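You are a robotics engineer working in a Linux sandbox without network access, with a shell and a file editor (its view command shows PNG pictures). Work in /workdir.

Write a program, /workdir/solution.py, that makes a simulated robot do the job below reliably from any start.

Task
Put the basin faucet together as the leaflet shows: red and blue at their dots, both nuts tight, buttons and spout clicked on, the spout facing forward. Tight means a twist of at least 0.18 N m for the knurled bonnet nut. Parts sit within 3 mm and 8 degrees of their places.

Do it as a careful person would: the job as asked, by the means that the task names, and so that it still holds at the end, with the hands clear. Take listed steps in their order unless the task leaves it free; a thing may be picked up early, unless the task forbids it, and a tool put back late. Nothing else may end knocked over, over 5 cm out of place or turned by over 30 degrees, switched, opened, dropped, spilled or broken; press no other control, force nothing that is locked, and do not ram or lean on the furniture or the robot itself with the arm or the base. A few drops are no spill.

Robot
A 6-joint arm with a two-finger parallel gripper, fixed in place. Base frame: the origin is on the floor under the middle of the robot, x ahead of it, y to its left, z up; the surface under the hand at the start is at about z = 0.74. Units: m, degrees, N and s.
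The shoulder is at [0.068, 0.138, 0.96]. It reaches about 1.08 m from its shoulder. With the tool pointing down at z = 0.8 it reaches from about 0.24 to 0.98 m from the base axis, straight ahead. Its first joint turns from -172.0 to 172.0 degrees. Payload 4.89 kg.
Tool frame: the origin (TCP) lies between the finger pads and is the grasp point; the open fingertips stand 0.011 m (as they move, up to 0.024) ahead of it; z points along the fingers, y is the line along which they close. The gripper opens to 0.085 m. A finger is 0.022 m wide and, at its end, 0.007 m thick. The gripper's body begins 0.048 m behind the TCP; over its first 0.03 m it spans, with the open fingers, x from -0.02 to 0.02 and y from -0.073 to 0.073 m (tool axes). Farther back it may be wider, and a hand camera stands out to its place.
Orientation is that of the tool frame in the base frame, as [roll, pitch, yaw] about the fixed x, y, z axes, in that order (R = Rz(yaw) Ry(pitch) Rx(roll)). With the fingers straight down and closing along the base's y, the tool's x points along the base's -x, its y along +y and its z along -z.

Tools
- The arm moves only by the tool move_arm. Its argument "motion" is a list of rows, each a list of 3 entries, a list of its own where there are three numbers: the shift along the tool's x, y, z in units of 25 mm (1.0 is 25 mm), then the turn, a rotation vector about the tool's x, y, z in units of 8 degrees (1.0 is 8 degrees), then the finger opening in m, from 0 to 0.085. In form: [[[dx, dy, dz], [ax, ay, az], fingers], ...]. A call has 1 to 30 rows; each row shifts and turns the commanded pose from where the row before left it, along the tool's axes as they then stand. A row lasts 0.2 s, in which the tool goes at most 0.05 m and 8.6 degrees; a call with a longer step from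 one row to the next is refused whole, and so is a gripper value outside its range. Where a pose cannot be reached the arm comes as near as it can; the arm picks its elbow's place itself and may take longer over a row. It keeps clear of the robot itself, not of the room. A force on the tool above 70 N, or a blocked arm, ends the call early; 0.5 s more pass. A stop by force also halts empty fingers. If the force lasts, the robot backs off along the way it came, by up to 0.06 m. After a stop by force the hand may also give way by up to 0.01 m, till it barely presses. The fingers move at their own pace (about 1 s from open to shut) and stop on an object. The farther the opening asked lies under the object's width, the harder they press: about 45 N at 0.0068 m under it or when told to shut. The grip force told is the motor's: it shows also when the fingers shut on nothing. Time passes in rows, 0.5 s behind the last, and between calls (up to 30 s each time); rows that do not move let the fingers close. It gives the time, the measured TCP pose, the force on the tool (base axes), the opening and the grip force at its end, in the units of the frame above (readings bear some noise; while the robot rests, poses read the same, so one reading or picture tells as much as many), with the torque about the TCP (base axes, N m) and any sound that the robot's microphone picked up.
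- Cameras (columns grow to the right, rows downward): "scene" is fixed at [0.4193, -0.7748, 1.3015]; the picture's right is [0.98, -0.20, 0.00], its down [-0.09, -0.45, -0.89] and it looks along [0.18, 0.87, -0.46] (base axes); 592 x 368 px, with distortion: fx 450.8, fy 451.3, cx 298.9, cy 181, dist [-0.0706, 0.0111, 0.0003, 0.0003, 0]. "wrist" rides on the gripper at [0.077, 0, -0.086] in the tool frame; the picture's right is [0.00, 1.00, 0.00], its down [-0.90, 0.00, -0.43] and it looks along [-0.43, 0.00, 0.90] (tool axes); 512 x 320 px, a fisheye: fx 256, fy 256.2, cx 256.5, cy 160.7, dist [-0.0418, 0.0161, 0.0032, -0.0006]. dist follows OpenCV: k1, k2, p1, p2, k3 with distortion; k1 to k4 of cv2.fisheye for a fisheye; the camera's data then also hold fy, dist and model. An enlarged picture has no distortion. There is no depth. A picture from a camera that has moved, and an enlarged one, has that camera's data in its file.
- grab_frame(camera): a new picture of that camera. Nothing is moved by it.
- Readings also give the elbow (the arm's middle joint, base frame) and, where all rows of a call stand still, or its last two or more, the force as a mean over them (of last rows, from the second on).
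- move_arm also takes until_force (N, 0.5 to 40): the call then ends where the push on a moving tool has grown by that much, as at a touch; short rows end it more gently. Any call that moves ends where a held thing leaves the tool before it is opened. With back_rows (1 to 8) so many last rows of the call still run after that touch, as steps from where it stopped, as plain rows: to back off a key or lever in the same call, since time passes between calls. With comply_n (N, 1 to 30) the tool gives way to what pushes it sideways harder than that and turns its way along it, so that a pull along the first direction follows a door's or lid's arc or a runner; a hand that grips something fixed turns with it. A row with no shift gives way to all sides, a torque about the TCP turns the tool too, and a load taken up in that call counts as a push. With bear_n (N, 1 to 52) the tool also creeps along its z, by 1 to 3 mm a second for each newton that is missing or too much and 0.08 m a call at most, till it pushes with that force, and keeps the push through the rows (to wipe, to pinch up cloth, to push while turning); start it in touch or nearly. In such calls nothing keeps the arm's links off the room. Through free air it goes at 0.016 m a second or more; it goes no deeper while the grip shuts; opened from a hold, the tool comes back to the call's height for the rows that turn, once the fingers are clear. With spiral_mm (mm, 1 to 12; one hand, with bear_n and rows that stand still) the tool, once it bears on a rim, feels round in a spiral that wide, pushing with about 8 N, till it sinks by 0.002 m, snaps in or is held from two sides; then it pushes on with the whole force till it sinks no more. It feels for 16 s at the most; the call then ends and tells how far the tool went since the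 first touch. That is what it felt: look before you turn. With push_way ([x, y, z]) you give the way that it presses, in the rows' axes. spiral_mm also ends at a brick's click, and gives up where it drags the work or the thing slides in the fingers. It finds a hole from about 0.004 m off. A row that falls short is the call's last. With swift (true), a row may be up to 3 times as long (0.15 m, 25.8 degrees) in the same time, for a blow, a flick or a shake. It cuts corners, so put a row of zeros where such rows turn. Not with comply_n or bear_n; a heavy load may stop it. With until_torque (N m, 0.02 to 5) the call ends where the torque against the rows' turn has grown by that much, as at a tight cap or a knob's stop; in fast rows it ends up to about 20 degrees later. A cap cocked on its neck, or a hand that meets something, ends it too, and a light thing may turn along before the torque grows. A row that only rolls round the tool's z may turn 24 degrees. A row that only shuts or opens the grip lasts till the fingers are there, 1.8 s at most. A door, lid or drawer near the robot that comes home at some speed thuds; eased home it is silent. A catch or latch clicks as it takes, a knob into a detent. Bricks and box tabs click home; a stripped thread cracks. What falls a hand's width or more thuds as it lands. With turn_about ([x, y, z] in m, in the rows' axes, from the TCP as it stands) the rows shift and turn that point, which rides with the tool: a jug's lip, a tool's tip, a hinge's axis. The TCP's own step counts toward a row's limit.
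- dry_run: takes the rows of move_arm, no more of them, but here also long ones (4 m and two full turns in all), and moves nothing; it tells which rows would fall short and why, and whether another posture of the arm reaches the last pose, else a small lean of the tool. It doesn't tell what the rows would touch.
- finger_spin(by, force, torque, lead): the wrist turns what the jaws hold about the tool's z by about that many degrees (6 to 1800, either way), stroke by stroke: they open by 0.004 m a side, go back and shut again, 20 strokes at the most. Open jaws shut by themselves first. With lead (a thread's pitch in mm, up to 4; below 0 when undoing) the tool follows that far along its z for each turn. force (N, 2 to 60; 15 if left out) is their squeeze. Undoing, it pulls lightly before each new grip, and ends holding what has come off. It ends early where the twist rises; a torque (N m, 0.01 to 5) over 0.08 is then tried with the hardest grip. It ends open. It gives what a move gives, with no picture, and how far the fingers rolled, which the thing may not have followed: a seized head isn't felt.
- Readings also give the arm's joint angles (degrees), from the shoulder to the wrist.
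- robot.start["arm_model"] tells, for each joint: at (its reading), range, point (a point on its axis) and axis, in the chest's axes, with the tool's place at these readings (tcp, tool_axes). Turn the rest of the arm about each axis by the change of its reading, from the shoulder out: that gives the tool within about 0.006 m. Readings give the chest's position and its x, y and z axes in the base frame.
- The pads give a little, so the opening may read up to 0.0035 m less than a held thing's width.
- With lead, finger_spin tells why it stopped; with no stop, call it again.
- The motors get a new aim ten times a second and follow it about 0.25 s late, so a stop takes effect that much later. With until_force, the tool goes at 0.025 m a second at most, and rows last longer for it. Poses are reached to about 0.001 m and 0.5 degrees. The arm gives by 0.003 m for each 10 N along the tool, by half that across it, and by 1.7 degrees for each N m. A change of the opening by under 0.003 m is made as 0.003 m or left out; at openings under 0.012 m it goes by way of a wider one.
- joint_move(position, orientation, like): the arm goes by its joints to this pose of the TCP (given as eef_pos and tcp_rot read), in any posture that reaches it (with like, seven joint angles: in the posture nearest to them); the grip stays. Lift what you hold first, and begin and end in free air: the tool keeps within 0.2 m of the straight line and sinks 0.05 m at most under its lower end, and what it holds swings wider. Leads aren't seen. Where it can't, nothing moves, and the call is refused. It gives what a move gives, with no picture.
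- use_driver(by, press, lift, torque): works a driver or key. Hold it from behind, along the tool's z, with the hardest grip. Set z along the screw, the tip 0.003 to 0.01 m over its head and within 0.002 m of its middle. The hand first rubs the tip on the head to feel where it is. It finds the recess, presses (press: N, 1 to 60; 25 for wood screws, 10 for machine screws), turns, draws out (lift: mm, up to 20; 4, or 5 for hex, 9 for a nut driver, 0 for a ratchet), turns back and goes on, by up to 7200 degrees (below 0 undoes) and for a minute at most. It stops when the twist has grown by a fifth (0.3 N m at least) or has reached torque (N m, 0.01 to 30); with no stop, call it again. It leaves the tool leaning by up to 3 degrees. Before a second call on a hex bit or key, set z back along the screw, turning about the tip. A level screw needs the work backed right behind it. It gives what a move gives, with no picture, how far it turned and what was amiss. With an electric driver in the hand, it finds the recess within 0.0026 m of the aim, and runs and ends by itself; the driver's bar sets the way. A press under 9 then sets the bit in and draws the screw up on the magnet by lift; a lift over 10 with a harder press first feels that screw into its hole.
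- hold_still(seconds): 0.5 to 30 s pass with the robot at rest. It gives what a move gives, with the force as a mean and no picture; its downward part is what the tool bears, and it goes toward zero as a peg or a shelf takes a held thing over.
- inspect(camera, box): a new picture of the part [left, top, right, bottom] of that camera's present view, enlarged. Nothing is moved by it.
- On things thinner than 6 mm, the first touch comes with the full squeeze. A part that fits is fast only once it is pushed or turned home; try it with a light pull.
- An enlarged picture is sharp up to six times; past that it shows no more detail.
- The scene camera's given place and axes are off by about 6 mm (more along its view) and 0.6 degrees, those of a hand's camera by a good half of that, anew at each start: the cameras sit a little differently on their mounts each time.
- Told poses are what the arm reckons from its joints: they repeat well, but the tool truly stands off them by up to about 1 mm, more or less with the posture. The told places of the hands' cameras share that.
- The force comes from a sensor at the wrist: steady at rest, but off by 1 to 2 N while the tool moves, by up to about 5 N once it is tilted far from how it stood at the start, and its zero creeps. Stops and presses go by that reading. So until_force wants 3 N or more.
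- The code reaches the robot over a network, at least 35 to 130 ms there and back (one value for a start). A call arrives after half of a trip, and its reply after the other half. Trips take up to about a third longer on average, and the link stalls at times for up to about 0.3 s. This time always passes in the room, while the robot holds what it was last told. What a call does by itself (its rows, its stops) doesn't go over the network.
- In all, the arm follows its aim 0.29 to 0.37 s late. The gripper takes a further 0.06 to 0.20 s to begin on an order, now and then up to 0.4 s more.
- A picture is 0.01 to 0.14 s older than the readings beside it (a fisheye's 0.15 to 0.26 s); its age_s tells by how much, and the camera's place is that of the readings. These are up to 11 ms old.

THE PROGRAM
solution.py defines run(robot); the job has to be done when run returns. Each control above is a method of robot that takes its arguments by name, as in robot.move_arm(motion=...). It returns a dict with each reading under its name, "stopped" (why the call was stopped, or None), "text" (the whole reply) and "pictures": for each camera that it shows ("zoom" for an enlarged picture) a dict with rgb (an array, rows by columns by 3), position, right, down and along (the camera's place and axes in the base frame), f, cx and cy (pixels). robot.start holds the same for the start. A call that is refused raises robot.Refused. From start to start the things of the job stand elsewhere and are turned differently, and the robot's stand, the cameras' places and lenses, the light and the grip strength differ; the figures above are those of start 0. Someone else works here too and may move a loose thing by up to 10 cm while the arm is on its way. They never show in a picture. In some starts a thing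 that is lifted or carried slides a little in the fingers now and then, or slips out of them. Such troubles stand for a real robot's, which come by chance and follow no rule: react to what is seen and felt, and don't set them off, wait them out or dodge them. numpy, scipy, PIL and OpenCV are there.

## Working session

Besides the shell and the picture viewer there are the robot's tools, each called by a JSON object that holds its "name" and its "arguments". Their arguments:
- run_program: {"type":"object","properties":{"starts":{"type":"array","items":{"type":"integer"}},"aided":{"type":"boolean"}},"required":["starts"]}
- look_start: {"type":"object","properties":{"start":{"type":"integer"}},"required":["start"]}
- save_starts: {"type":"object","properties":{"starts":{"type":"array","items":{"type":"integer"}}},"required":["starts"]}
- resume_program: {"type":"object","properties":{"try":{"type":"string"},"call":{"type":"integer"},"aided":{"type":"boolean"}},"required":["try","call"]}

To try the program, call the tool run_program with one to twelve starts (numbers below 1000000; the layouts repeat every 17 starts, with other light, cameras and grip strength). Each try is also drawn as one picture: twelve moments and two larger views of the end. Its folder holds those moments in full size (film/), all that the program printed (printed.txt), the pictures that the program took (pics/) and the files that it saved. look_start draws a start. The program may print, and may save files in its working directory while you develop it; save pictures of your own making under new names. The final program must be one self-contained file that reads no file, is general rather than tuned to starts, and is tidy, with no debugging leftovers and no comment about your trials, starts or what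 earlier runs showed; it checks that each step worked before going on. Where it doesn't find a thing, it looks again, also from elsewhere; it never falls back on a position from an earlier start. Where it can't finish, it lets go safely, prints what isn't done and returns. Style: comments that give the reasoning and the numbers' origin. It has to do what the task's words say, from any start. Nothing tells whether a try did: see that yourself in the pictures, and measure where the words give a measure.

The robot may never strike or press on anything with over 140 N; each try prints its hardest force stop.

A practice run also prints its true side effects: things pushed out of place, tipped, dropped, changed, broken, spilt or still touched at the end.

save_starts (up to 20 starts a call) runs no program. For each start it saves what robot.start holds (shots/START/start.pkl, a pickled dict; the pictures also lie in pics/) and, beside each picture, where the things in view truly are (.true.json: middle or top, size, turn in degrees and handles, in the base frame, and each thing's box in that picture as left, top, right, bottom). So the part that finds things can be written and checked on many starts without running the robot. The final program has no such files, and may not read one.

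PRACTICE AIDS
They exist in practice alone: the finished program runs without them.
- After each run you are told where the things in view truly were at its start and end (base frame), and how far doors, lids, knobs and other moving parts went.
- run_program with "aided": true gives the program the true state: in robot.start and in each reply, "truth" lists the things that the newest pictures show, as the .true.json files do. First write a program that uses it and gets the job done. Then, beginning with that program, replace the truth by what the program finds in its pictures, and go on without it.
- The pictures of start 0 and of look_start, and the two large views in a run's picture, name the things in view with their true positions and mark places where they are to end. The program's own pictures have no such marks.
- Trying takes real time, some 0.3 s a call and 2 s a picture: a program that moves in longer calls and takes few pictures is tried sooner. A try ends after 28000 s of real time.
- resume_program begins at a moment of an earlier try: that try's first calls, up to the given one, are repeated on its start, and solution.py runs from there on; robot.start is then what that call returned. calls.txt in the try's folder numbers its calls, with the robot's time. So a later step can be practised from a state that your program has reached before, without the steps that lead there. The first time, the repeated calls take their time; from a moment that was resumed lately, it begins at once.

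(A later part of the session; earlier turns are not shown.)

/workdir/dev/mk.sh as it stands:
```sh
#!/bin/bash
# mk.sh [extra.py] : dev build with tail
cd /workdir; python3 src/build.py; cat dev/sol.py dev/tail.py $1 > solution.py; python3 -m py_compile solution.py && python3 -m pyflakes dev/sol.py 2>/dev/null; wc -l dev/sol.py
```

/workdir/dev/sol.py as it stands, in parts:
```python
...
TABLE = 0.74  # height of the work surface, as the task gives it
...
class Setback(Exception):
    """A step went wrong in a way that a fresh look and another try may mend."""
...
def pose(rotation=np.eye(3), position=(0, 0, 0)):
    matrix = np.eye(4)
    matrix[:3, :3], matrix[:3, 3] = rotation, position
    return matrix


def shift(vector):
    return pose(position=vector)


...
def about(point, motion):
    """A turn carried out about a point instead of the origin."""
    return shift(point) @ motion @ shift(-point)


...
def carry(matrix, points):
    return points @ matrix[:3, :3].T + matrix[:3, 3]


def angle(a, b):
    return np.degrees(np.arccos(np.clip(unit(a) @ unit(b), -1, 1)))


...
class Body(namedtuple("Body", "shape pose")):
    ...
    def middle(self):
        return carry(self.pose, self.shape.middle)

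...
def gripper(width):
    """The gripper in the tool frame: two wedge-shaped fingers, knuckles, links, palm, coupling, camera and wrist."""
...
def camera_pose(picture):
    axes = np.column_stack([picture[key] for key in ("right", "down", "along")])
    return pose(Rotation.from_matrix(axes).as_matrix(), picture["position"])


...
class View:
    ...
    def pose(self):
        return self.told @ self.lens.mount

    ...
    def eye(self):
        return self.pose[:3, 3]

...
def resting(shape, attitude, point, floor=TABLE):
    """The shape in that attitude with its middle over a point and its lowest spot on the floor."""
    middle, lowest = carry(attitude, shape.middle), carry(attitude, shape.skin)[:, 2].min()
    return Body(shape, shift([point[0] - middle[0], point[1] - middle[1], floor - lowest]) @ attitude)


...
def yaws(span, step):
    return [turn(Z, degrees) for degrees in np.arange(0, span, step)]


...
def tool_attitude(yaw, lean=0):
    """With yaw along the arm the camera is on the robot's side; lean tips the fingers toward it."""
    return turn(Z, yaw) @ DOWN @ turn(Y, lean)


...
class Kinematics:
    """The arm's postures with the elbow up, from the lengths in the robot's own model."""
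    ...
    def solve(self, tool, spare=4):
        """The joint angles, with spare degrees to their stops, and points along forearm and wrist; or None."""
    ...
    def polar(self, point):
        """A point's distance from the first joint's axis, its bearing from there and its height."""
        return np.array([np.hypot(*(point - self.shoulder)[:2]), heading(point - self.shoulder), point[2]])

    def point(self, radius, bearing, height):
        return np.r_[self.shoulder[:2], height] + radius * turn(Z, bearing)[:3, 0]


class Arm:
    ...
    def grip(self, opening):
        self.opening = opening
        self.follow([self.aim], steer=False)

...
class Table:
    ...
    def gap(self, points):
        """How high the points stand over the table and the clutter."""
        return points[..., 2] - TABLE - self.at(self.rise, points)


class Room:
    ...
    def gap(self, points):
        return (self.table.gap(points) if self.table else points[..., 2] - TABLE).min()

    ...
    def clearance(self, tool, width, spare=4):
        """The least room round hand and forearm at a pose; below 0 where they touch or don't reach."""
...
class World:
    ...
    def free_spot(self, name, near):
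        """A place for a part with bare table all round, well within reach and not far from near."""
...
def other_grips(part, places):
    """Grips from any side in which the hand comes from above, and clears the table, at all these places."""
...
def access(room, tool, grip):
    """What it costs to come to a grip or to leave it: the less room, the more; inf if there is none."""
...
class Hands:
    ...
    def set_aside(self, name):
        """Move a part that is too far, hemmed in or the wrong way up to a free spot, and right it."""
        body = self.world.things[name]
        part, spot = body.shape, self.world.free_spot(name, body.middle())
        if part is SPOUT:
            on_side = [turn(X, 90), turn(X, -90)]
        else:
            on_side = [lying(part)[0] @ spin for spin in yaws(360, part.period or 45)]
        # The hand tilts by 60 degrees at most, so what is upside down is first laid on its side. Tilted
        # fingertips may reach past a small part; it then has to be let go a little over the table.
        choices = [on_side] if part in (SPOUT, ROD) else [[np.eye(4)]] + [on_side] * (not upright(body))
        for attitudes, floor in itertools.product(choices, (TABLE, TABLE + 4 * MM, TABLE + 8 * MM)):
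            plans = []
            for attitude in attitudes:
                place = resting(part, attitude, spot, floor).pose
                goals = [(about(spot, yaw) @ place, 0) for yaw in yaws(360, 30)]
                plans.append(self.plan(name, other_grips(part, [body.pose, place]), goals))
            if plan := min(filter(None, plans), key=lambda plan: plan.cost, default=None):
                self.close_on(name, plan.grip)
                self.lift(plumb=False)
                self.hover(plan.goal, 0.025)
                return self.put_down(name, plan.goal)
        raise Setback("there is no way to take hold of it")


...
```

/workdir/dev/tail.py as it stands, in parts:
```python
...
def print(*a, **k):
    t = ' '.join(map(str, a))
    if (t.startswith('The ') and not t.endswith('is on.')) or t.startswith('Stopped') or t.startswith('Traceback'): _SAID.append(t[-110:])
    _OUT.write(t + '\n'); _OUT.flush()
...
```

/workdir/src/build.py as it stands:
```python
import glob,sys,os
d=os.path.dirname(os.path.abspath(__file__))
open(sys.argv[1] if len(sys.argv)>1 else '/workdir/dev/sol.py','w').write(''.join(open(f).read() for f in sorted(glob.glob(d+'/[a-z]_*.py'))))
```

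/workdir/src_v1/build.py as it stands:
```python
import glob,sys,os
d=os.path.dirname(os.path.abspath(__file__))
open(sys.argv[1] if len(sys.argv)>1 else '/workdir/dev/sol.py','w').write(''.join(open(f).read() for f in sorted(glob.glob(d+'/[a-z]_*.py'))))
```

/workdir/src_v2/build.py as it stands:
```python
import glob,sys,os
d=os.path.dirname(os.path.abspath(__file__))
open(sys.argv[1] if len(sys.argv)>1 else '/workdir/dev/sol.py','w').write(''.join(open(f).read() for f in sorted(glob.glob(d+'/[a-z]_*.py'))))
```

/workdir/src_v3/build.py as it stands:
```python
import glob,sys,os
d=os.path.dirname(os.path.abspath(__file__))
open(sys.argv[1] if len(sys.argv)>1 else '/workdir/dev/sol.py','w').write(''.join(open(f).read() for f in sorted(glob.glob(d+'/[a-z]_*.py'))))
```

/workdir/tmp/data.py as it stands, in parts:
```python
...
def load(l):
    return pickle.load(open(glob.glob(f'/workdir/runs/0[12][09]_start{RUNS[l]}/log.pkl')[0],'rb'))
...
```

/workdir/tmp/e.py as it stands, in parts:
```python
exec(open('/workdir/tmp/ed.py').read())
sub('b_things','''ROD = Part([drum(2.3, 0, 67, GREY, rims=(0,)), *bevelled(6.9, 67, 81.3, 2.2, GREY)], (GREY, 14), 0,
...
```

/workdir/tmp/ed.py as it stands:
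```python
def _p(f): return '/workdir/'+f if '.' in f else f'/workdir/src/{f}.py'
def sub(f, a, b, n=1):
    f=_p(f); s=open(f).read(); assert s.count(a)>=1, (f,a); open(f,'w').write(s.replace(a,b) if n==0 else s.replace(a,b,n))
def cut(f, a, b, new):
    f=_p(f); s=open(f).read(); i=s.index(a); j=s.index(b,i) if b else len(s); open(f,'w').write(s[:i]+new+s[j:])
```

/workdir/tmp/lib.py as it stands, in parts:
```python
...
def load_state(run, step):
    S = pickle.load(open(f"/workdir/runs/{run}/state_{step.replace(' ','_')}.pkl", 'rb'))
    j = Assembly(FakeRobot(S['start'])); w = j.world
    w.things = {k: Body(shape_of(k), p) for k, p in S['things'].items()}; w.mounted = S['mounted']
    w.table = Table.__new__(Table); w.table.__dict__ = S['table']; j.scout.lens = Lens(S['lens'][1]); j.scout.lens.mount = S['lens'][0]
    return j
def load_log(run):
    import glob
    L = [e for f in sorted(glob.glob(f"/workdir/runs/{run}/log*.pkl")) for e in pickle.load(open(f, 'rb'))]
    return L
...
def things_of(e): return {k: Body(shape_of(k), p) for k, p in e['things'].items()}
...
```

```bash
cd /workdir; cat src/c_vision.py; df -h /workdir | tail -1; ls runs | wc -l
```

```text
# ------------------------------------------------------------------ vision

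# Where each paint lies in the plane of log(red / green) and log(blue / green),
# counted from the table's own colour so that the light's cast drops out. Light
# and shade stretch each paint from a point to a line.
PAINT_LINES = {GREEN: ((-0.15, 0.02), (0.02, 0)), GREY: ((0.02, 0.21), (0.25, 0.02)),
               WOOD: ((0.38, -0.1), (0.56, -0.4)), BRASS: ((0.22, -0.45), (0.5, -1.4)),
               RED: ((0.95, 0), (1.5, 0)), BLUE: ((-0.2, 0.45), (-0.6, 0.66))}


def tones(rgb, blur):
    """Log brightness and the two log colour ratios of each pixel."""
    logs = np.log(cv2.GaussianBlur(rgb.astype(np.float32), (0, 0), blur) + 4)
    return np.dstack([logs.mean(2), logs[..., 0] - logs[..., 1], logs[..., 2] - logs[..., 1]])


def table_colour(pictures):
    """The colour ratios of the table: the most common among the greenish pixels."""
    ratios = np.vstack([tones(p["rgb"], 1)[::4, ::4, 1:].reshape(-1, 2) for p in pictures])
    ratios = ratios[(ratios < -0.04).all(1)]
    colour = np.median(ratios, 0)
    for _ in range(4):
        colour = ratios[np.linalg.norm(ratios - colour, axis=1) < 0.06].mean(0)
    return colour


def camera_pose(picture):
    axes = np.column_stack([picture[key] for key in ("right", "down", "along")])
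    return pose(Rotation.from_matrix(axes).as_matrix(), picture["position"])


class Lens:
    """What the pictures of the hand camera share: its error of mounting and its colour cast."""

    def __init__(self, green):
        self.mount, self.green = np.eye(4), green


class View:
    """An enlarged picture, which is a plain pinhole picture, with the hand that shows in it."""

    def __init__(self, picture, lens, tool, width):
        self.told, self.lens = camera_pose(picture), lens
        self.f, self.centre = picture["f"], np.array([picture["cx"], picture["cy"]])
        self.size = np.array(picture["rgb"].shape[1::-1])
        self.hand = Body(Shape(gripper(round(width + 0.002, 3)).solids[:-2]), tool)
        # Chrome often differs from the table in colour alone, so colour counts double.
        self.tones = tones(picture["rgb"], 0.8) * np.float32([1, 2, 2])
        smooth = tones(picture["rgb"], 1.1)
        ratios, gaps = smooth[..., 1:] - np.float32(lens.green), []
        for a, b in np.float32(list(PAINT_LINES.values())):
            share = np.clip((ratios - a) @ (b - a) / ((b - a) @ (b - a)), 0, 1)
            gaps.append(np.linalg.norm(ratios - a - share[..., None] * (b - a), axis=2))
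        self.paint = np.uint8(list(PAINT_LINES))[np.argmin(gaps, 0)]
        # Black rubber is about a third as bright as the table; what is tinged green may be mere shadow.
        green = self.paint == GREEN
        level = np.median(smooth[green, 0] if green.any() else smooth[..., 0])
        self.paint[(self.paint & (GREEN | GREY) > 0) & (smooth[..., 0] < level - 0.55 - 0.15 * green)] |= BLACK
        coarse = np.stack(np.meshgrid(*(spaced(0, size, 6) for size in self.size)), -1)
        depth = self.hand.cast(self.eye, self.rays(coarse.reshape(-1, 2)), 1.5 * MM)[0]
        hidden = np.uint8(np.isfinite(depth)).reshape(coarse.shape[:2])
        self.paint[cv2.resize(hidden, self.size, interpolation=cv2.INTER_NEAREST) > 0] = 0

    @property
    def pose(self):
        return self.told @ self.lens.mount

    @property
    def eye(self):
        return self.pose[:3, 3]

    def pixels(self, points):
        local = carry(inverse(self.pose), points)
        return self.centre + self.f * local[..., :2] / np.maximum(local[..., 2:], 1e-3)

    def rays(self, pixels):
        return unit(np.c_[(pixels - self.centre) / self.f, np.ones(len(pixels))]) @ self.pose[:3, :3].T

    def within(self, pixels):
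        return ((pixels >= 1) & (pixels <= self.size - 2)).all(-1)

    def shows(self, points, others):
        """Which points lie in the picture, clear of the hand and of the other bodies."""
        rays = points - self.eye
        depth = first_hit([self.hand, *others], self.eye, unit(rays), 1 * MM)
        return self.within(self.pixels(points)) & (depth > np.linalg.norm(rays, axis=1) - 2 * MM)

    def paint_at(self, points):
        """The paint bits that the picture shows at these points; 0 outside it or behind the hand."""
        pixels = self.pixels(points)
        column, row = np.moveaxis(np.clip(pixels + 0.5, 0, self.size - 1).astype(int), -1, 0)
        return self.paint[row, column] * self.within(pixels)


def paint_template(view, body, others):
    """Points on a body and on the table round it, with the paints that they should show."""
    eye, middle, shape = view.eye, body.middle(), body.shape
    step = max(shape.grain, shape.radius / 40)
    ticks = spaced(-shape.radius - 4 * step, shape.radius + 4 * step, step)
    grid = np.stack(np.meshgrid(ticks, ticks, [0]), -1).reshape(-1, 3)
    rays = unit(middle + grid @ axes_along(unit(middle - eye)).T - eye)
    depth, solid = body.cast(eye, rays)
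    hit = np.isfinite(depth)
    points = eye + rays[hit] * depth[hit, None]
    normals, hollow = shape.surface(carry(inverse(body.pose), points), solid[hit])
    normals = normals @ body.pose[:3, :3].T
    mirrored = rays[hit, 2] - 2 * (rays[hit] * normals).sum(1) * normals[:, 2]
    paints = shape.paint[solid[hit]]
    telling = (paints > 0) & ~hollow & ((paints != GREY) | (mirrored > 0.2)) & view.shows(points, others)
    gap = cv2.distanceTransform(np.uint8(~hit).reshape(len(ticks), -1), cv2.DIST_L2, 3).ravel()
    rim = rays[(gap > 1.5) & (gap < 3.5)]
    rim = eye + rim[np.isinf(first_hit(others, eye, rim, 2 * MM))] * np.linalg.norm(middle - eye)
    return np.vstack([points[telling], rim]), np.r_[paints[telling], np.full(len(rim), GREEN)]


def paint_match(views, body, others, shifts=np.zeros((1, 3))):
    """How well the colours fit the body, from 0 to 1, for each of these shifts of it.

    Every paint of the body has to fit, however little there is of it, and so has
    the table round it: the result is the geometric mean over them. A paint that
    can't be seen at all counts against the body, unseen table doesn't.
    """
    groups = [GREEN, *sorted(set(body.shape.paint) - {0})]
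    good, count = np.ones((len(groups), len(shifts))), np.full((len(groups), len(shifts)), 4.0)
    good[0] = 4
    for view in views:
        points, paints = paint_template(view, body, others)
        for index, paint in enumerate(groups):
            some = points[paints == paint]
            seen = view.paint_at(some[::len(some) // 80 + 1, None] + shifts)
            weight = len(some) / max(1, len(seen))
            count[index] += weight * (seen > 0).sum(0)
            good[index] += weight * (seen & paint > 0).sum(0)
    return np.exp(np.log(good / count).mean(0))


def edge_samples(view, body, others, reach):
    """The body's visible edges and the steps of tone that the picture shows across them.

    Returns the points, the direction across each, and for each a row of offsets
    up to reach with the strength (0 to 1) of a step at that offset.
    """
    eye = view.eye
    found = body.shape.edges(carry(inverse(body.pose), eye))
    points = carry(body.pose, np.vstack([points for points, _ in found]))
    ways = np.vstack([ways for _, ways in found]) @ body.pose[:3, :3].T
    rays, depth = unit(points - eye), np.linalg.norm(points - eye, axis=1)
    across = np.cross(ways, rays)
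    keep = ((np.linalg.norm(across, axis=1) > 0.3) & view.shows(points, others)
            & (body.cast(eye, rays, -0.4 * MM)[0] > depth - 1 * MM))
    points, ways, across = points[keep], ways[keep], unit(across[keep])
    if not keep.any():
        return points, across, np.zeros((0, 1)), np.zeros((0, 1))
    step = max(depth.mean() / view.f, reach / 14)
    offsets = np.arange(-round(reach / step) - 2, round(reach / step) + 3) * step
    # Three rows side by side along the edge: steps that run another way wash out.
    profile = 0
    for along in (-0.7 * MM, 0, 0.7 * MM):
        row = (points + along * ways)[:, None] + offsets[:, None] * across[:, None]
        profile += cv2.remap(view.tones, np.float32(view.pixels(row)), None, cv2.INTER_LINEAR,
                             borderMode=cv2.BORDER_REPLICATE) / 3
    rise = np.linalg.norm(profile[:, 2:] - profile[:, :-2], axis=2)
    left, peak, right = rise[:, :-2], rise[:, 1:-1], rise[:, 2:]
    summit = (peak > left) & (peak >= right)
    between = summit * (left - right) / np.minimum(2 * (left - 2 * peak + right), -1e-6)
    # A step of 0.08, some four times the grain of a poor picture, counts half.
    return points, across, offsets[2:-2] + between * step, summit * peak ** 2 / (peak ** 2 + 0.08 ** 2)


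def edge_match(views, body, others):
    """The share of the body's visible edges that the pictures bear out."""
    support = [[]]
    for view in views:
        _, _, offsets, strength = edge_samples(view, body, others, 1.5 * MM)
        spread = np.hypot(0.3 * MM, 0.7 * np.linalg.norm(body.middle() - view.eye) / view.f)
        support.append((strength * np.exp(-0.5 * (offsets / spread) ** 2)).max(1))
    return np.concatenate(support).sum() / (sum(map(len, support)) + 10)


def freedom(shifts, turns, axes=np.eye(3)):
    """The ways in which a fit may move a body: how far (mm, degrees) along and about these axes."""
    scales = np.r_[np.multiply(shifts, MM), np.radians(turns)]
    return (np.kron(np.eye(2), axes) * scales)[:, scales > 0]


ON_TABLE = freedom((5, 5, 0), (0, 0, 10))
ANY_WAY = freedom((5, 5, 5), (10, 10, 10))


def fit(views, body, others, free, reach, mount_free=np.zeros((6, 0))):
    """Move the body, by about reach at most, till its edges lie on those of the pictures.

    Chrome and threads show many false edges. So each point is drawn to all steps
    near it, the less the farther they are, and that nearness narrows round by round.
    With mount_free the camera's mounting is fitted too, on the body and on the
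    open pads: only things at two distances tell a tilt of it from a shift.
    """
    if not views:
        return body
    lens = views[0].lens
    last = np.hypot(0.15 * MM, 0.6 * np.mean([np.linalg.norm(body.middle() - v.eye) / v.f for v in views]))
    total = np.zeros(free.shape[1] + mount_free.shape[1])
    for spreads in np.geomspace(max(reach / 2, last), last, 16).reshape(4, 4):
        middle, rows = body.middle(), []
        pads = [(view, Body(PADS, view.hand.pose)) for view in views[:3] if mount_free.size]
        for view, subject in [(view, body) for view in views] + pads:
            points, across, offsets, strength = edge_samples(view, subject, others, 2.5 * spreads[0])
            moved = np.c_[across, np.cross(points - middle, across)] @ free * (subject is body)
            local, normal = carry(inverse(view.pose), points), across @ view.pose[:3, :3]
            slopes = np.c_[moved, -np.c_[normal, np.cross(local, normal)] @ mount_free]
            rows.append((slopes, offsets, strength))
        change = 0 * total
        for spread in spreads:
            # The points' errors are far from independent, so each counts a tenth
            # against the wish to move no farther than free suggests.
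            matrix, vector = np.eye(len(total)), -total
            for slopes, offsets, strength in rows:
                pull = strength * np.exp(-0.5 * ((offsets - (slopes @ change)[:, None]) / spread) ** 2)
                pull *= 0.1 / spread ** 2 / (pull.sum(1, keepdims=True) + 0.2)
                matrix += slopes.T * pull.sum(1) @ slopes
                vector = vector + slopes.T @ (pull * offsets).sum(1)
            change = np.linalg.solve(matrix, vector)
        total += change
        own, mount = np.split(change, [free.shape[1]])
        body = body.at(about(middle, twist(free @ own)) @ body.pose)
        lens.mount = lens.mount @ twist(mount_free @ mount)
    return body
/dev/vda        252G  4.8G   77G   6% /
95
```

```bash
cd /workdir; cat > tmp/t2.py <<'EOF'
exec(open('/workdir/tmp/lib.py').read())
for run in ('033_start196','033_start197'):
    name='hot cartridge'
    L=load_log(run); j=load_state(run,name); j.world.things=things_of(L[42]); b=j.world.things[name]; part=b.shape
    spot=j.world.free_spot(name,b.middle()); print(spot,b.middle(), j.arm.kinematics.polar(spot), j.arm.kinematics.polar(b.middle()))
    room=j.world.room(name)
    place=resting(part,np.eye(4),spot).pose; G=other_grips(part,[b.pose,place])
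    for g in G:
        a=access(room,b.pose@g.pose,g)
        print(round(g.cost,2), g.opening, a, angle((b.pose@g.pose)[:3,2],-Z), angle((place@g.pose)[:3,2],-Z))
        if np.isfinite(a):
            print([access(room,about(spot,y)@place@g.pose,g) for y in yaws(360,30)])
            for y in yaws(360,90):
                t=about(spot,y)@place@g.pose
                print(room.clearance(t,0.02), room.clearance(t,g.opening), room.gap(carry(t,gripper(g.opening).corners)[:64]), room.gap(carry(t,gripper(g.opening).corners)[64:]))
EOF
python3 tmp/t2.py
```

```text
[0.26 0.5  0.74] [0.26 0.58 0.75] [ 0.54 68.07  0.74] [ 0.61 71.01  0.75]
2.38 0.038 inf 59.13738150889222 37.50000000084989
2.38 0.038 inf 59.13738150889222 37.50000000084989
2.53 0.038 0.11540488190219457 36.63833968280897 60.000000000694236
[inf, inf, inf, inf, inf, inf, inf, inf, inf, inf, inf, inf]
-0.0321049074779618 -0.0321049074779618 0.002005568840353966 -0.0321049074779618
-0.0321049074779618 -0.0321049074779618 0.002005568840353966 -0.0321049074779618
-0.0321049074779618 -0.0321049074779618 0.002005568840353966 -0.0321049074779618
-1 -1 0.002005568840353966 -0.0321049074779618
2.53 0.038 inf 36.63833968280897 60.000000000694236
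2.58 0.038 inf 44.137936834794345 52.50000000078846
2.58 0.038 inf 44.137936834794345 52.50000000078846
2.69 0.038 inf 51.6376302382927 45.00000000083983
2.69 0.038 inf 51.6376302382927 45.00000000083983
2.78 0.028 inf 59.13738150889222 37.50000000084989
2.78 0.028 inf 59.13738150889222 37.50000000084989
2.93 0.028 0.11540488190219457 36.63833968280897 60.000000000694236
[inf, inf, inf, inf, inf, inf, inf, inf, inf, inf, inf, inf]
-0.0321049074779618 -0.0321049074779618 0.0015174841749567847 -0.0321049074779618
-0.0321049074779618 -0.0321049074779618 0.0015174841749567847 -0.0321049074779618
-0.0321049074779618 -0.0321049074779618 0.0015174841749567847 -0.0321049074779618
-1 -1 0.0015174841749567847 -0.0321049074779618
2.93 0.028 inf 36.63833968280897 60.000000000694236
2.98 0.028 inf 44.137936834794345 52.50000000078846
2.98 0.028 inf 44.137936834794345 52.50000000078846
3.09 0.028 inf 51.6376302382927 45.00000000083983
3.09 0.028 inf 51.6376302382927 45.00000000083983
[0.27 0.45 0.74] [0.26 0.52 0.75] [ 0.5  65.12  0.74] [ 0.56 69.09  0.75]
2.77 0.038 inf 52.75441951121833 37.50000000084989
2.77 0.038 inf 52.75441951121834 37.50000000084989
2.83 0.038 inf 60.190466952158005 30.000000000826542
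2.83 0.038 inf 60.190466952158005 30.000000000826542
3.17 0.028 inf 52.75441951121833 37.50000000084989
3.17 0.028 inf 52.75441951121834 37.50000000084989
3.23 0.028 inf 60.190466952158005 30.000000000826542
3.23 0.028 inf 60.190466952158005 30.000000000826542
3.47 0.038 0.8952877666015373 30.57587811474582 60.000000000694236
[inf, inf, inf, inf, inf, inf, inf, inf, inf, inf, inf, inf]
-0.03110490747801442 -0.03110490747801442 0.0030055688403013425 -0.03110490747801442
-0.03110490747801442 -0.03110490747801442 0.0030055688403013425 -0.03110490747801442
-0.03110490747801442 -0.03110490747801442 0.0030055688403013425 -0.03110490747801442
-1 -1 0.0030055688403013425 -0.03110490747801442
3.47 0.038 inf 30.57587811474583 60.000000000694236
3.55 0.038 inf 37.93382303031696 52.50000000078846
3.55 0.038 inf 37.93382303031696 52.50000000078846
3.87 0.028 0.8791078496427434 30.57587811474582 60.000000000694236
[inf, inf, inf, inf, inf, inf, inf, inf, inf, inf, inf, inf]
-0.03110490747801442 -0.03110490747801442 0.002517484174904161 -0.03110490747801442
-0.03110490747801442 -0.03110490747801442 0.002517484174904161 -0.03110490747801442
-0.03110490747801442 -0.03110490747801442 0.002517484174904161 -0.03110490747801442
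-1 -1 0.002517484174904161 -0.03110490747801442
3.87 0.028 inf 30.57587811474583 60.000000000694236
3.95 0.028 inf 37.93382303031696 52.50000000078846
3.95 0.028 inf 37.93382303031696 52.50000000078846
```

```bash
cd /workdir; cat > tmp/e1.py <<'EOF'
exec(open('/workdir/tmp/ed.py').read())
sub('h_hands','yaws(360, part.period or 45)]','yaws(360, 30)]')
EOF
python3 tmp/e1.py; cat > tmp/t2.py <<'EOF'
exec(open('/workdir/tmp/lib.py').read())
import time
for run in ('033_start196','033_start197'):
    name='hot cartridge'
    L=load_log(run); j=load_state(run,name); j.world.things=things_of(L[42]); b=j.world.things[name]; part=b.shape
    def co(name, grip): raise Setback(f'would grip {grip.cost} {grip.opening}')
    j.hands.close_on=co
    t=time.time()
    try: j.hands.set_aside(name)
    except Setback as e: print(e, time.time()-t)
EOF
python3 tmp/t2.py; dev/mk.sh
```

```text
would grip 1.187372325325993 0.038 3.3974387645721436
would grip 0.889445529862225 0.038 3.2125866413116455
1988 dev/sol.py
```

{"name": "run_program", "arguments": {"starts": [205,207,208,212,213,214,215,216], "aided": true}}

```text
start 205: the program ran to its end; ended at 1709 s after 681 calls; force stops 0; side effects: none; picture: runs/039_start205/film.png
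truly, at the start (base frame, m): red valve cartridge middle [0.465, 0.527, 0.77], turned 21.0 degrees; chrome valve cover middle [0.314, 0.857, 0.76], turned 149.0 degrees; cross handle middle [0.371, 0.429, 0.748], turned -3.0 degrees; blue valve cartridge middle [0.241, 0.566, 0.77], turned -153.0 degrees; chrome valve cover middle [0.745, 0.634, 0.76], turned 161.0 degrees; cross handle middle [0.813, 0.458, 0.748], turned 50.0 degrees; black spout seal middle [0.667, 0.484, 0.744], turned -124.0 degrees; drain lift rod middle [0.404, 0.798, 0.793], turned -5.0 degrees; knurled bonnet nut middle [0.187, 0.701, 0.748], turned 145.0 degrees; red index button middle [0.403, 0.55, 0.746], turned 152.0 degrees; knurled bonnet nut middle [0.922, 0.597, 0.748], turned -37.0 degrees; blue index button middle [0.798, 0.551, 0.746], turned 16.0 degrees; faucet spout middle [0.443, 0.863, 0.758], turned 70.0 degrees
truly, at the end (base frame, m): chrome valve cover middle [0.458, 0.622, 0.79], turned 137.0 degrees; cross handle middle [0.654, 0.58, 0.821], turned -12.0 degrees; chrome valve cover middle [0.654, 0.58, 0.79], turned 149.0 degrees; cross handle middle [0.459, 0.621, 0.821], turned 78.0 degrees; black spout seal middle [0.555, 0.595, 0.779], turned -106.0 degrees; drain lift rod middle [0.562, 0.627, 0.813], turned -69.0 degrees; red index button middle [0.459, 0.622, 0.835], turned 141.0 degrees; blue index button middle [0.654, 0.58, 0.835], turned 34.0 degrees; faucet spout middle [0.545, 0.547, 0.835], turned -12.0 degrees; spout rest middle [0.488, 0.79, 0.768], turned -5.0 degrees

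END mounted 13 t 1709.2 calls 681 pics 160 cpu 284

start 207: the program ran to its end; ended at 20 s after 15 calls; force stops 0; side effects: none; picture: runs/039_start207/film.png
truly, at the start (base frame, m): red valve cartridge middle [0.745, 0.754, 0.77], turned -76.0 degrees; chrome valve cover middle [0.156, 0.887, 0.76], turned -6.0 degrees; cross handle middle [-0.045, 0.652, 0.748], turned 48.0 degrees; blue valve cartridge middle [0.075, 0.678, 0.77], turned -164.0 degrees; chrome valve cover middle [0.77, 0.561, 0.76], turned 124.0 degrees; cross handle middle [0.613, 0.856, 0.748], turned -131.0 degrees; black spout seal middle [0.301, 0.546, 0.744], turned 60.0 degrees; drain lift rod middle [0.343, 0.863, 0.793], turned -20.0 degrees; knurled bonnet nut middle [0.154, 0.496, 0.748], turned 156.0 degrees; red index button middle [0.183, 0.668, 0.746], turned 133.0 degrees; knurled bonnet nut middle [0.625, 0.493, 0.748], turned 72.0 degrees; blue index button middle [0.678, 0.657, 0.746], turned -66.0 degrees; faucet spout middle [0.465, 0.803, 0.779], turned -98.0 degrees; spout rest middle [0.422, 0.834, 0.768], turned -20.0 degrees
truly, at the end (base frame, m): red valve cartridge middle [0.745, 0.754, 0.77], turned -76.0 degrees; chrome valve cover middle [0.156, 0.887, 0.76], turned -6.0 degrees; cross handle middle [-0.045, 0.652, 0.748], turned 48.0 degrees; blue valve cartridge middle [0.075, 0.678, 0.77], turned -164.0 degrees; chrome valve cover middle [0.77, 0.561, 0.76], turned 124.0 degrees; cross handle middle [0.613, 0.856, 0.748], turned -131.0 degrees; black spout seal middle [0.301, 0.546, 0.744], turned 60.0 degrees; drain lift rod middle [0.343, 0.863, 0.793], turned -20.0 degrees; knurled bonnet nut middle [0.154,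 0.496, 0.748], turned 156.0 degrees; red index button middle [0.183, 0.668, 0.746], turned 133.0 degrees; knurled bonnet nut middle [0.625, 0.493, 0.748], turned 72.0 degrees; blue index button middle [0.678, 0.657, 0.746], turned -66.0 degrees; faucet spout middle [0.465, 0.803, 0.779], turned -98.0 degrees
over, hot nut, cold nut, hot cartridge, cold cartridge, hot button, cold button, seal, hot handle, cold handle
END mounted 0 t 19.5 calls 15 pics 5 cpu 1

start 208: the program ran to its end; ended at 25 s after 18 calls; force stops 0; side effects: none; picture: runs/039_start208/film.png
truly, at the start (base frame, m): red valve cartridge middle [0.496, 0.501, 0.77], turned 60.0 degrees; chrome valve cover middle [0.181, 0.815, 0.76], turned 171.0 degrees; cross handle middle [0.293, 0.869, 0.748], turned -156.0 degrees; blue valve cartridge middle [0.358, 0.574, 0.77], turned -76.0 degrees; chrome valve cover middle [0.852, 0.625, 0.76], turned 35.0 degrees; cross handle middle [0.941, 0.414, 0.748], turned -77.0 degrees; black spout seal middle [0.643, 0.461, 0.744], turned 43.0 degrees; drain lift rod middle [0.525, 0.687, 0.793], turned -15.0 degrees; knurled bonnet nut middle [0.343, 0.488, 0.748], turned -1.0 degrees; red index button middle [0.46, 0.768, 0.746], turned -146.0 degrees; knurled bonnet nut middle [0.858, 0.45, 0.748], turned 89.0 degrees; blue index button middle [0.815, 0.5, 0.746], turned -84.0 degrees; faucet spout middle [0.601, 0.749, 0.76], turned 45.0 degrees
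truly, at the end (base frame, m): red valve cartridge middle [0.496, 0.501, 0.77], turned 60.0 degrees; chrome valve cover middle [0.181, 0.815, 0.76], turned 171.0 degrees; cross handle middle [0.293, 0.869, 0.748], turned -156.0 degrees; blue valve cartridge middle [0.358, 0.574, 0.77], turned -76.0 degrees; chrome valve cover middle [0.852, 0.625, 0.76], turned 35.0 degrees; cross handle middle [0.941, 0.414, 0.748], turned -77.0 degrees; black spout seal middle [0.643, 0.461, 0.744], turned 43.0 degrees; drain lift rod middle [0.525, 0.687, 0.793], turned -15.0 degrees; knurled bonnet nut middle [0.343, 0.488, 0.748], turned -1.0 degrees; red index button middle [0.46, 0.768, 0.746], turned -146.0 degrees; knurled bonnet nut middle [0.858, 0.45, 0.748], turned 89.0 degrees; blue index button middle [0.815, 0.5, 0.746], turned -84.0 degrees; faucet spout middle [0.601, 0.749, 0.76], turned 45.0 degrees
over, hot nut, cold nut, hot cartridge, cold cartridge, hot button, cold button, seal, hot handle, cold handle
END mounted 0 t 25.1 calls 18 pics 6 cpu 1

start 212: the program ran to its end; ended at 1948 s after 814 calls; force stops 0; side effects: none; picture: runs/039_start212/film.png
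truly, at the start (base frame, m): red valve cartridge middle [0.511, 0.659, 0.77], turned -120.0 degrees; chrome valve cover middle [0.147, 0.669, 0.76], turned -174.0 degrees; cross handle middle [0.185, 0.832, 0.748], turned 28.0 degrees; blue valve cartridge middle [0.15, 0.604, 0.77], turned -75.0 degrees; chrome valve cover middle [0.609, 0.436, 0.76], turned 71.0 degrees; cross handle middle [0.73, 0.672, 0.748], turned -9.0 degrees; black spout seal middle [0.558, 0.736, 0.744], turned -165.0 degrees; drain lift rod middle [0.248, 0.743, 0.793], turned 1.0 degrees; knurled bonnet nut middle [0.127, 0.393, 0.748], turned -39.0 degrees; red index button middle [0.223, 0.506, 0.746], turned -76.0 degrees; knurled bonnet nut middle [0.68, 0.578, 0.748], turned -96.0 degrees; blue index button middle [0.635, 0.684, 0.746], turned -12.0 degrees; faucet spout middle [0.36, 0.694, 0.76], turned -78.0 degrees
truly, at the end (base frame, m): chrome valve cover middle [0.349, 0.594, 0.79], turned 156.0 degrees; cross handle middle [0.55, 0.596, 0.821], turned 1.0 degrees; chrome valve cover middle [0.55, 0.596, 0.79], turned 71.0 degrees; cross handle middle [0.35, 0.594, 0.821], turned 2.0 degrees; black spout seal middle [0.45, 0.589, 0.779], turned -166.0 degrees; drain lift rod middle [0.447, 0.622, 0.813], turned -58.0 degrees; red index button middle [0.35, 0.594, 0.835], turned -75.0 degrees; blue index button middle [0.55, 0.596, 0.835], turned -10.0 degrees; faucet spout middle [0.45, 0.54, 0.835], turned 0.0 degrees; spout rest middle [0.333, 0.744, 0.768], turned 1.0 degrees; leaflet middle [0.528, 0.92, 0.873], turned -2.0 degrees
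The cold button: it is no longer where it was seen.; The seal: it can't be made out in the fingers.; The seal: it can't be made out in the fingers.; The seal: it did not stay on its seat.; The seal: the fingers are slipping off it.
END mounted 13 t 1947.7 calls 814 pics 198 cpu 356

start 213: the program ran to its end; ended at 20 s after 15 calls; force stops 0; side effects: none; picture: runs/039_start213/film.png
truly, at the start (base frame, m): red valve cartridge middle [0.284, 0.563, 0.77], turned -164.0 degrees; chrome valve cover middle [-0.06, 0.652, 0.76], turned -138.0 degrees; cross handle middle [-0.037, 0.897, 0.748], turned 157.0 degrees; blue valve cartridge middle [0.08, 0.625, 0.77], turned 141.0 degrees; chrome valve cover middle [0.638, 0.775, 0.76], turned 37.0 degrees; cross handle middle [0.528, 0.574, 0.748], turned 142.0 degrees; black spout seal middle [0.059, 0.735, 0.744], turned -149.0 degrees; drain lift rod middle [0.05, 0.803, 0.793], turned 7.0 degrees; knurled bonnet nut middle [-0.045, 0.543, 0.748], turned 24.0 degrees; red index button middle [0.119, 0.723, 0.746], turned 32.0 degrees; knurled bonnet nut middle [0.594, 0.672, 0.748], turned -96.0 degrees; blue index button middle [0.536, 0.794, 0.746], turned 100.0 degrees; faucet spout middle [0.232, 0.804, 0.759], turned -20.0 degrees; spout rest middle [0.134, 0.813, 0.768], turned 7.0 degrees
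truly, at the end (base frame, m): red valve cartridge middle [0.284, 0.563, 0.77], turned -164.0 degrees; chrome valve cover middle [-0.06, 0.652, 0.76], turned -138.0 degrees; cross handle middle [-0.037, 0.897, 0.748], turned 157.0 degrees; blue valve cartridge middle [0.08, 0.625, 0.77], turned 141.0 degrees; chrome valve cover middle [0.638, 0.775, 0.76], turned 37.0 degrees; cross handle middle [0.528, 0.574, 0.748], turned 142.0 degrees; black spout seal middle [0.059, 0.735, 0.744], turned -149.0 degrees; drain lift rod middle [0.05, 0.803, 0.793], turned 7.0 degrees; knurled bonnet nut middle [-0.045, 0.543, 0.748], turned 24.0 degrees; red index button middle [0.119, 0.723, 0.746], turned 32.0 degrees; knurled bonnet nut middle [0.594, 0.672, 0.748], turned -96.0 degrees; blue index button middle [0.536, 0.794, 0.746], turned 100.0 degrees; faucet spout middle [0.232, 0.804, 0.759], turned -20.0 degrees
over, hot nut, cold nut, hot cartridge, cold cartridge, hot button, cold button, seal, hot handle, cold handle
END mounted 0 t 20.0 calls 15 pics 5 cpu 1

start 214: the program ran to its end; ended at 16 s after 12 calls; force stops 0; side effects: none; picture: runs/039_start214/film.png
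truly, at the start (base frame, m): red valve cartridge middle [0.272, 0.477, 0.77], turned 15.0 degrees; chrome valve cover middle [-0.237, 0.678, 0.76], turned -47.0 degrees; cross handle middle [0.022, 0.417, 0.748], turned 27.0 degrees; blue valve cartridge middle [0.311, 0.58, 0.77], turned 58.0 degrees; chrome valve cover middle [0.613, 0.834, 0.76], turned 9.0 degrees; cross handle middle [0.311, 0.725, 0.748], turned -83.0 degrees; black spout seal middle [0.406, 0.495, 0.744], turned -82.0 degrees; drain lift rod middle [0.006, 0.773, 0.793], turned 15.0 degrees; knurled bonnet nut middle [-0.141, 0.582, 0.748], turned -18.0 degrees; red index button middle [0.014, 0.589, 0.746], turned -3.0 degrees; knurled bonnet nut middle [0.598, 0.6, 0.748], turned 82.0 degrees; blue index button middle [0.45, 0.552, 0.746], turned -12.0 degrees; faucet spout middle [0.099, 0.717, 0.753], turned 98.0 degrees
truly, at the end (base frame, m): red valve cartridge middle [0.272, 0.477, 0.77], turned 15.0 degrees; chrome valve cover middle [-0.237, 0.678, 0.76], turned -47.0 degrees; cross handle middle [0.022, 0.417, 0.748], turned 27.0 degrees; blue valve cartridge middle [0.311, 0.58, 0.77], turned 58.0 degrees; chrome valve cover middle [0.613, 0.834, 0.76], turned 9.0 degrees; cross handle middle [0.311, 0.725, 0.748], turned -83.0 degrees; black spout seal middle [0.406, 0.495, 0.744], turned -82.0 degrees; drain lift rod middle [0.006, 0.773, 0.793], turned 15.0 degrees; knurled bonnet nut middle [-0.141, 0.582, 0.748], turned -18.0 degrees; red index button middle [0.014, 0.589, 0.746], turned -3.0 degrees; knurled bonnet nut middle [0.598, 0.6, 0.748], turned 82.0 degrees; blue index button middle [0.45, 0.552, 0.746], turned -12.0 degrees; faucet spout middle [0.099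, 0.717, 0.753], turned 98.0 degrees
over, hot nut, cold nut, hot cartridge, cold cartridge, hot button, cold button, seal, hot handle, cold handle
END mounted 0 t 15.6 calls 12 pics 4 cpu 1

start 215: the program ran to its end; ended at 28 s after 19 calls; force stops 0; side effects: none; picture: runs/039_start215/film.png
truly, at the start (base frame, m): red valve cartridge middle [0.609, 0.511, 0.77], turned 6.0 degrees; chrome valve cover middle [-0.078, 0.658, 0.76], turned 100.0 degrees; cross handle middle [-0.147, 0.559, 0.748], turned 92.0 degrees; blue valve cartridge middle [0.04, 0.677, 0.77], turned 106.0 degrees; chrome valve cover middle [0.756, 0.693, 0.76], turned 6.0 degrees; cross handle middle [0.607, 0.712, 0.748], turned 70.0 degrees; black spout seal middle [0.459, 0.855, 0.744], turned 80.0 degrees; drain lift rod middle [0.084, 0.846, 0.793], turned -3.0 degrees; knurled bonnet nut middle [0.121, 0.611, 0.748], turned 59.0 degrees; red index button middle [0.088, 0.767, 0.746], turned 1.0 degrees; knurled bonnet nut middle [0.546, 0.578, 0.748], turned 132.0 degrees; faucet spout middle [0.062, 0.936, 0.753], turned -109.0 degrees
truly, at the end (base frame, m): red valve cartridge middle [0.609, 0.511, 0.77], turned 6.0 degrees; chrome valve cover middle [-0.078, 0.658, 0.76], turned 100.0 degrees; cross handle middle [-0.147, 0.559, 0.748], turned 92.0 degrees; blue valve cartridge middle [0.04, 0.677, 0.77], turned 106.0 degrees; chrome valve cover middle [0.756, 0.693, 0.76], turned 6.0 degrees; cross handle middle [0.607, 0.712, 0.748], turned 70.0 degrees; black spout seal middle [0.459, 0.855, 0.744], turned 80.0 degrees; drain lift rod middle [0.084, 0.846, 0.793], turned -3.0 degrees; knurled bonnet nut middle [0.121, 0.611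, 0.748], turned 59.0 degrees; red index button middle [0.088, 0.767, 0.746], turned 1.0 degrees; knurled bonnet nut middle [0.546, 0.578, 0.748], turned 132.0 degrees; blue index button middle [0.491, 0.772, 0.746], turned -138.0 degrees; faucet spout middle [0.062, 0.936, 0.753], turned -109.0 degrees
over, hot nut, cold nut, hot cartridge, cold cartridge, hot button, cold button, seal, hot handle, cold handle
END mounted 0 t 28.3 calls 19 pics 6 cpu 1

start 216: the program ran to its end; ended at 19 s after 15 calls; force stops 0; side effects: none; picture: runs/039_start216/film.png
truly, at the start (base frame, m): red valve cartridge middle [0.53, 0.654, 0.77], turned -174.0 degrees; chrome valve cover middle [0.048, 0.485, 0.76], turned -62.0 degrees; cross handle middle [0.072, 0.617, 0.748], turned 165.0 degrees; blue valve cartridge middle [0.193, 0.549, 0.77], turned -105.0 degrees; chrome valve cover middle [0.63, 0.69, 0.76], turned -134.0 degrees; cross handle middle [0.723, 0.679, 0.748], turned -143.0 degrees; black spout seal middle [0.645, 0.388, 0.744], turned -7.0 degrees; drain lift rod middle [0.216, 0.714, 0.793], turned 7.0 degrees; knurled bonnet nut middle [0.188, 0.435, 0.748], turned -150.0 degrees; red index button middle [0.198, 0.491, 0.746], turned 149.0 degrees; knurled bonnet nut middle [0.808, 0.546, 0.748], turned 164.0 degrees; blue index button middle [0.643, 0.535, 0.746], turned -4.0 degrees; faucet spout middle [0.262, 0.666, 0.796], turned 30.0 degrees
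truly, at the end (base frame, m): red valve cartridge middle [0.53, 0.654, 0.77], turned -174.0 degrees; chrome valve cover middle [0.048, 0.485, 0.76], turned -62.0 degrees; cross handle middle [0.072, 0.617, 0.748], turned 165.0 degrees; blue valve cartridge middle [0.193, 0.549, 0.77], turned -105.0 degrees; chrome valve cover middle [0.63, 0.69, 0.76], turned -134.0 degrees; cross handle middle [0.723, 0.679, 0.748], turned -143.0 degrees; black spout seal middle [0.645, 0.388, 0.744], turned -7.0 degrees; drain lift rod middle [0.216, 0.714, 0.793], turned 7.0 degrees; knurled bonnet nut middle [0.188, 0.435, 0.748], turned -150.0 degrees; red index button middle [0.198, 0.491, 0.746], turned 149.0 degrees; knurled bonnet nut middle [0.808, 0.546, 0.748], turned 164.0 degrees; blue index button middle [0.643, 0.535, 0.746], turned -4.0 degrees; faucet spout middle [0.262, 0.666, 0.796], turned 30.0 degrees
over, hot nut, cold nut, hot cartridge, cold cartridge, hot button, cold button, seal, hot handle, cold handle
END mounted 0 t 18.9 calls 15 pics 5 cpu 1
```

```bash
cd /workdir; for s in 207 208 213 214 215 216; do head -c 200 runs/039_start$s/trace.txt; echo; tail -3 runs/039_start$s/calls.txt | cut -c1-300; done
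```

```text
Stopped: a place is out of reach. Not done: spout, lift rod, hot cover, cold cover, hot nut, cold nut, hot cartridge, cold cartridge, hot button, cold button, seal, hot handle, cold handle

13 18.4 s move_arm
14 19.5 s hold_still
15 19.6 s inspect
Stopped: a place is out of reach. Not done: spout, lift rod, hot cover, cold cover, hot nut, cold nut, hot cartridge, cold cartridge, hot button, cold button, seal, hot handle, cold handle

16 23.9 s move_arm
17 25.1 s hold_still
18 25.2 s inspect
Stopped: a place is out of reach. Not done: spout, lift rod, hot cover, cold cover, hot nut, cold nut, hot cartridge, cold cartridge, hot button, cold button, seal, hot handle, cold handle

13 18.9 s move_arm
14 20.0 s hold_still
15 20.1 s inspect
Stopped: a place is out of reach. Not done: spout, lift rod, hot cover, cold cover, hot nut, cold nut, hot cartridge, cold cartridge, hot button, cold button, seal, hot handle, cold handle

10 14.5 s move_arm
11 15.6 s hold_still
12 15.7 s inspect
Stopped: a place is out of reach. Not done: spout, lift rod, hot cover, cold cover, hot nut, cold nut, hot cartridge, cold cartridge, hot button, cold button, seal, hot handle, cold handle

17 27.1 s move_arm
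18 28.3 s hold_still
19 28.4 s inspect
Stopped: a place is out of reach. Not done: spout, lift rod, hot cover, cold cover, hot nut, cold nut, hot cartridge, cold cartridge, hot button, cold button, seal, hot handle, cold handle

13 17.8 s move_arm
14 18.9 s hold_still
15 18.9 s inspect
```

```bash
cd /workdir; ls shots | tr '\n' ' '; cat > tmp/t.py <<'EOF'
exec(open('/workdir/tmp/lib.py').read())
import json
for s in range(17):
    st=pickle.load(open(f'/workdir/shots/{s}/start.pkl','rb'))
    k=Kinematics(st)
    scene = camera_pose(st["pictures"]["scene"])
    focus = scene[:3, 3] + scene[:3, 2] * (TABLE - scene[2, 3]) / scene[2, 2]
    b=k.polar(focus)[1]
    out=[]
    for o in np.arange(-54,55,18):
        rs=[r for r in np.arange(0.4,0.8,0.02) if k.solve(shift(k.point(r,b+o,TABLE+0.33))@tool_attitude(b+o,0),2)]
        out.append(f"{b+o:.0f}:{min(rs,default=0):.2f}")
    T=json.load(open(f'/workdir/shots/{s}/pics/000_scene.true.json'))
    T=T['things'] if isinstance(T,dict) else T
    P=np.array([k.polar(np.array(t.get('centre') or t.get('middle') or t.get('top'))) for t in T])
    print(s, k.shoulder, *out, '| things bearing',P[:,1].min().round(),P[:,1].max().round(), 'r at max', P[P[:,1].argmax(),0].round(2), 'rmin',P[:,0].min().round(2))
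EOF
python3 tmp/t.py
```

```text
0 1 10 1001 11 12 13 14 15 16 17 18 19 2 20 21 22 23 24 25 26 27 28 29 3 30 31 32 33 4 5 52345 6 7 8 9 900004 0 [ 0.06 -0.    0.96] -27:0.44 -9:0.44 9:0.44 27:0.44 45:0.44 63:0.44 81:0.44 | things bearing -20.0 51.0 r at max 0.68 rmin 0.58
1 [ 0.06 -0.    0.96] -17:0.44 1:0.44 19:0.44 37:0.44 55:0.44 73:0.44 91:0.44 | things bearing 31.0 80.0 r at max 0.71 rmin 0.53
2 [ 0.06 -0.    0.96] 25:0.44 43:0.44 61:0.44 79:0.44 97:0.46 115:0.52 133:0.58 | things bearing 20.0 89.0 r at max 0.44 rmin 0.44
3 [0.06 0.   0.96] 22:0.44 40:0.44 58:0.44 76:0.44 94:0.44 112:0.50 130:0.56 | things bearing 38.0 99.0 r at max 0.66 rmin 0.5
4 [0.06 0.   0.96] 13:0.44 31:0.44 49:0.44 67:0.44 85:0.44 103:0.48 121:0.54 | things bearing 25.0 82.0 r at max 0.82 rmin 0.56
5 [0.06 0.   0.96] -25:0.44 -7:0.44 11:0.44 29:0.44 47:0.44 65:0.44 83:0.44 | things bearing -1.0 58.0 r at max 0.76 rmin 0.52
6 [0.06 0.   0.96] 12:0.44 30:0.44 48:0.44 66:0.44 84:0.44 102:0.48 120:0.52 | things bearing 50.0 109.0 r at max 0.5 rmin 0.46
7 [0.06 0.   0.96] -2:0.44 16:0.44 34:0.44 52:0.44 70:0.44 88:0.44 106:0.48 | things bearing 12.0 79.0 r at max 0.57 rmin 0.57
8 [0.06 0.   0.96] 43:0.44 61:0.44 79:0.44 97:0.46 115:0.52 133:0.58 151:0.00 | things bearing 38.0 83.0 r at max 0.67 rmin 0.4
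9 [ 0.06 -0.    0.96] 44:0.44 62:0.44 80:0.44 98:0.46 116:0.52 134:0.58 152:0.00 | things bearing 51.0 101.0 r at max 0.55 rmin 0.55
10 [0.06 0.   0.96] 51:0.44 69:0.44 87:0.44 105:0.48 123:0.54 141:0.00 159:0.00 | things bearing 48.0 114.0 r at max 0.74 rmin 0.42
11 [0.06 0.   0.96] 7:0.44 25:0.44 43:0.44 61:0.44 79:0.44 97:0.46 115:0.52 | things bearing 43.0 110.0 r at max 0.6 rmin 0.6
12 [0.06 0.   0.96] 19:0.44 37:0.44 55:0.44 73:0.44 91:0.44 109:0.50 127:0.56 | things bearing 34.0 91.0 r at max 0.49 rmin 0.45
13 [0.06 0.   0.96] 22:0.44 40:0.44 58:0.44 76:0.44 94:0.44 112:0.50 130:0.56 | things bearing 21.0 101.0 r at max 0.62 rmin 0.4
14 [0.06 0.   0.96] -37:0.44 -19:0.44 -1:0.44 17:0.44 35:0.44 53:0.44 71:0.44 | things bearing -2.0 58.0 r at max 0.62 rmin 0.54
15 [0.06 0.   0.96] -14:0.44 4:0.44 22:0.44 40:0.44 58:0.44 76:0.44 94:0.44 | things bearing 5.0 68.0 r at max 0.65 rmin 0.42
16 [0.06 0.   0.96] 1:0.44 19:0.44 37:0.44 55:0.44 73:0.44 91:0.44 109:0.50 | things bearing 13.0 78.0 r at max 0.61 rmin 0.49
```

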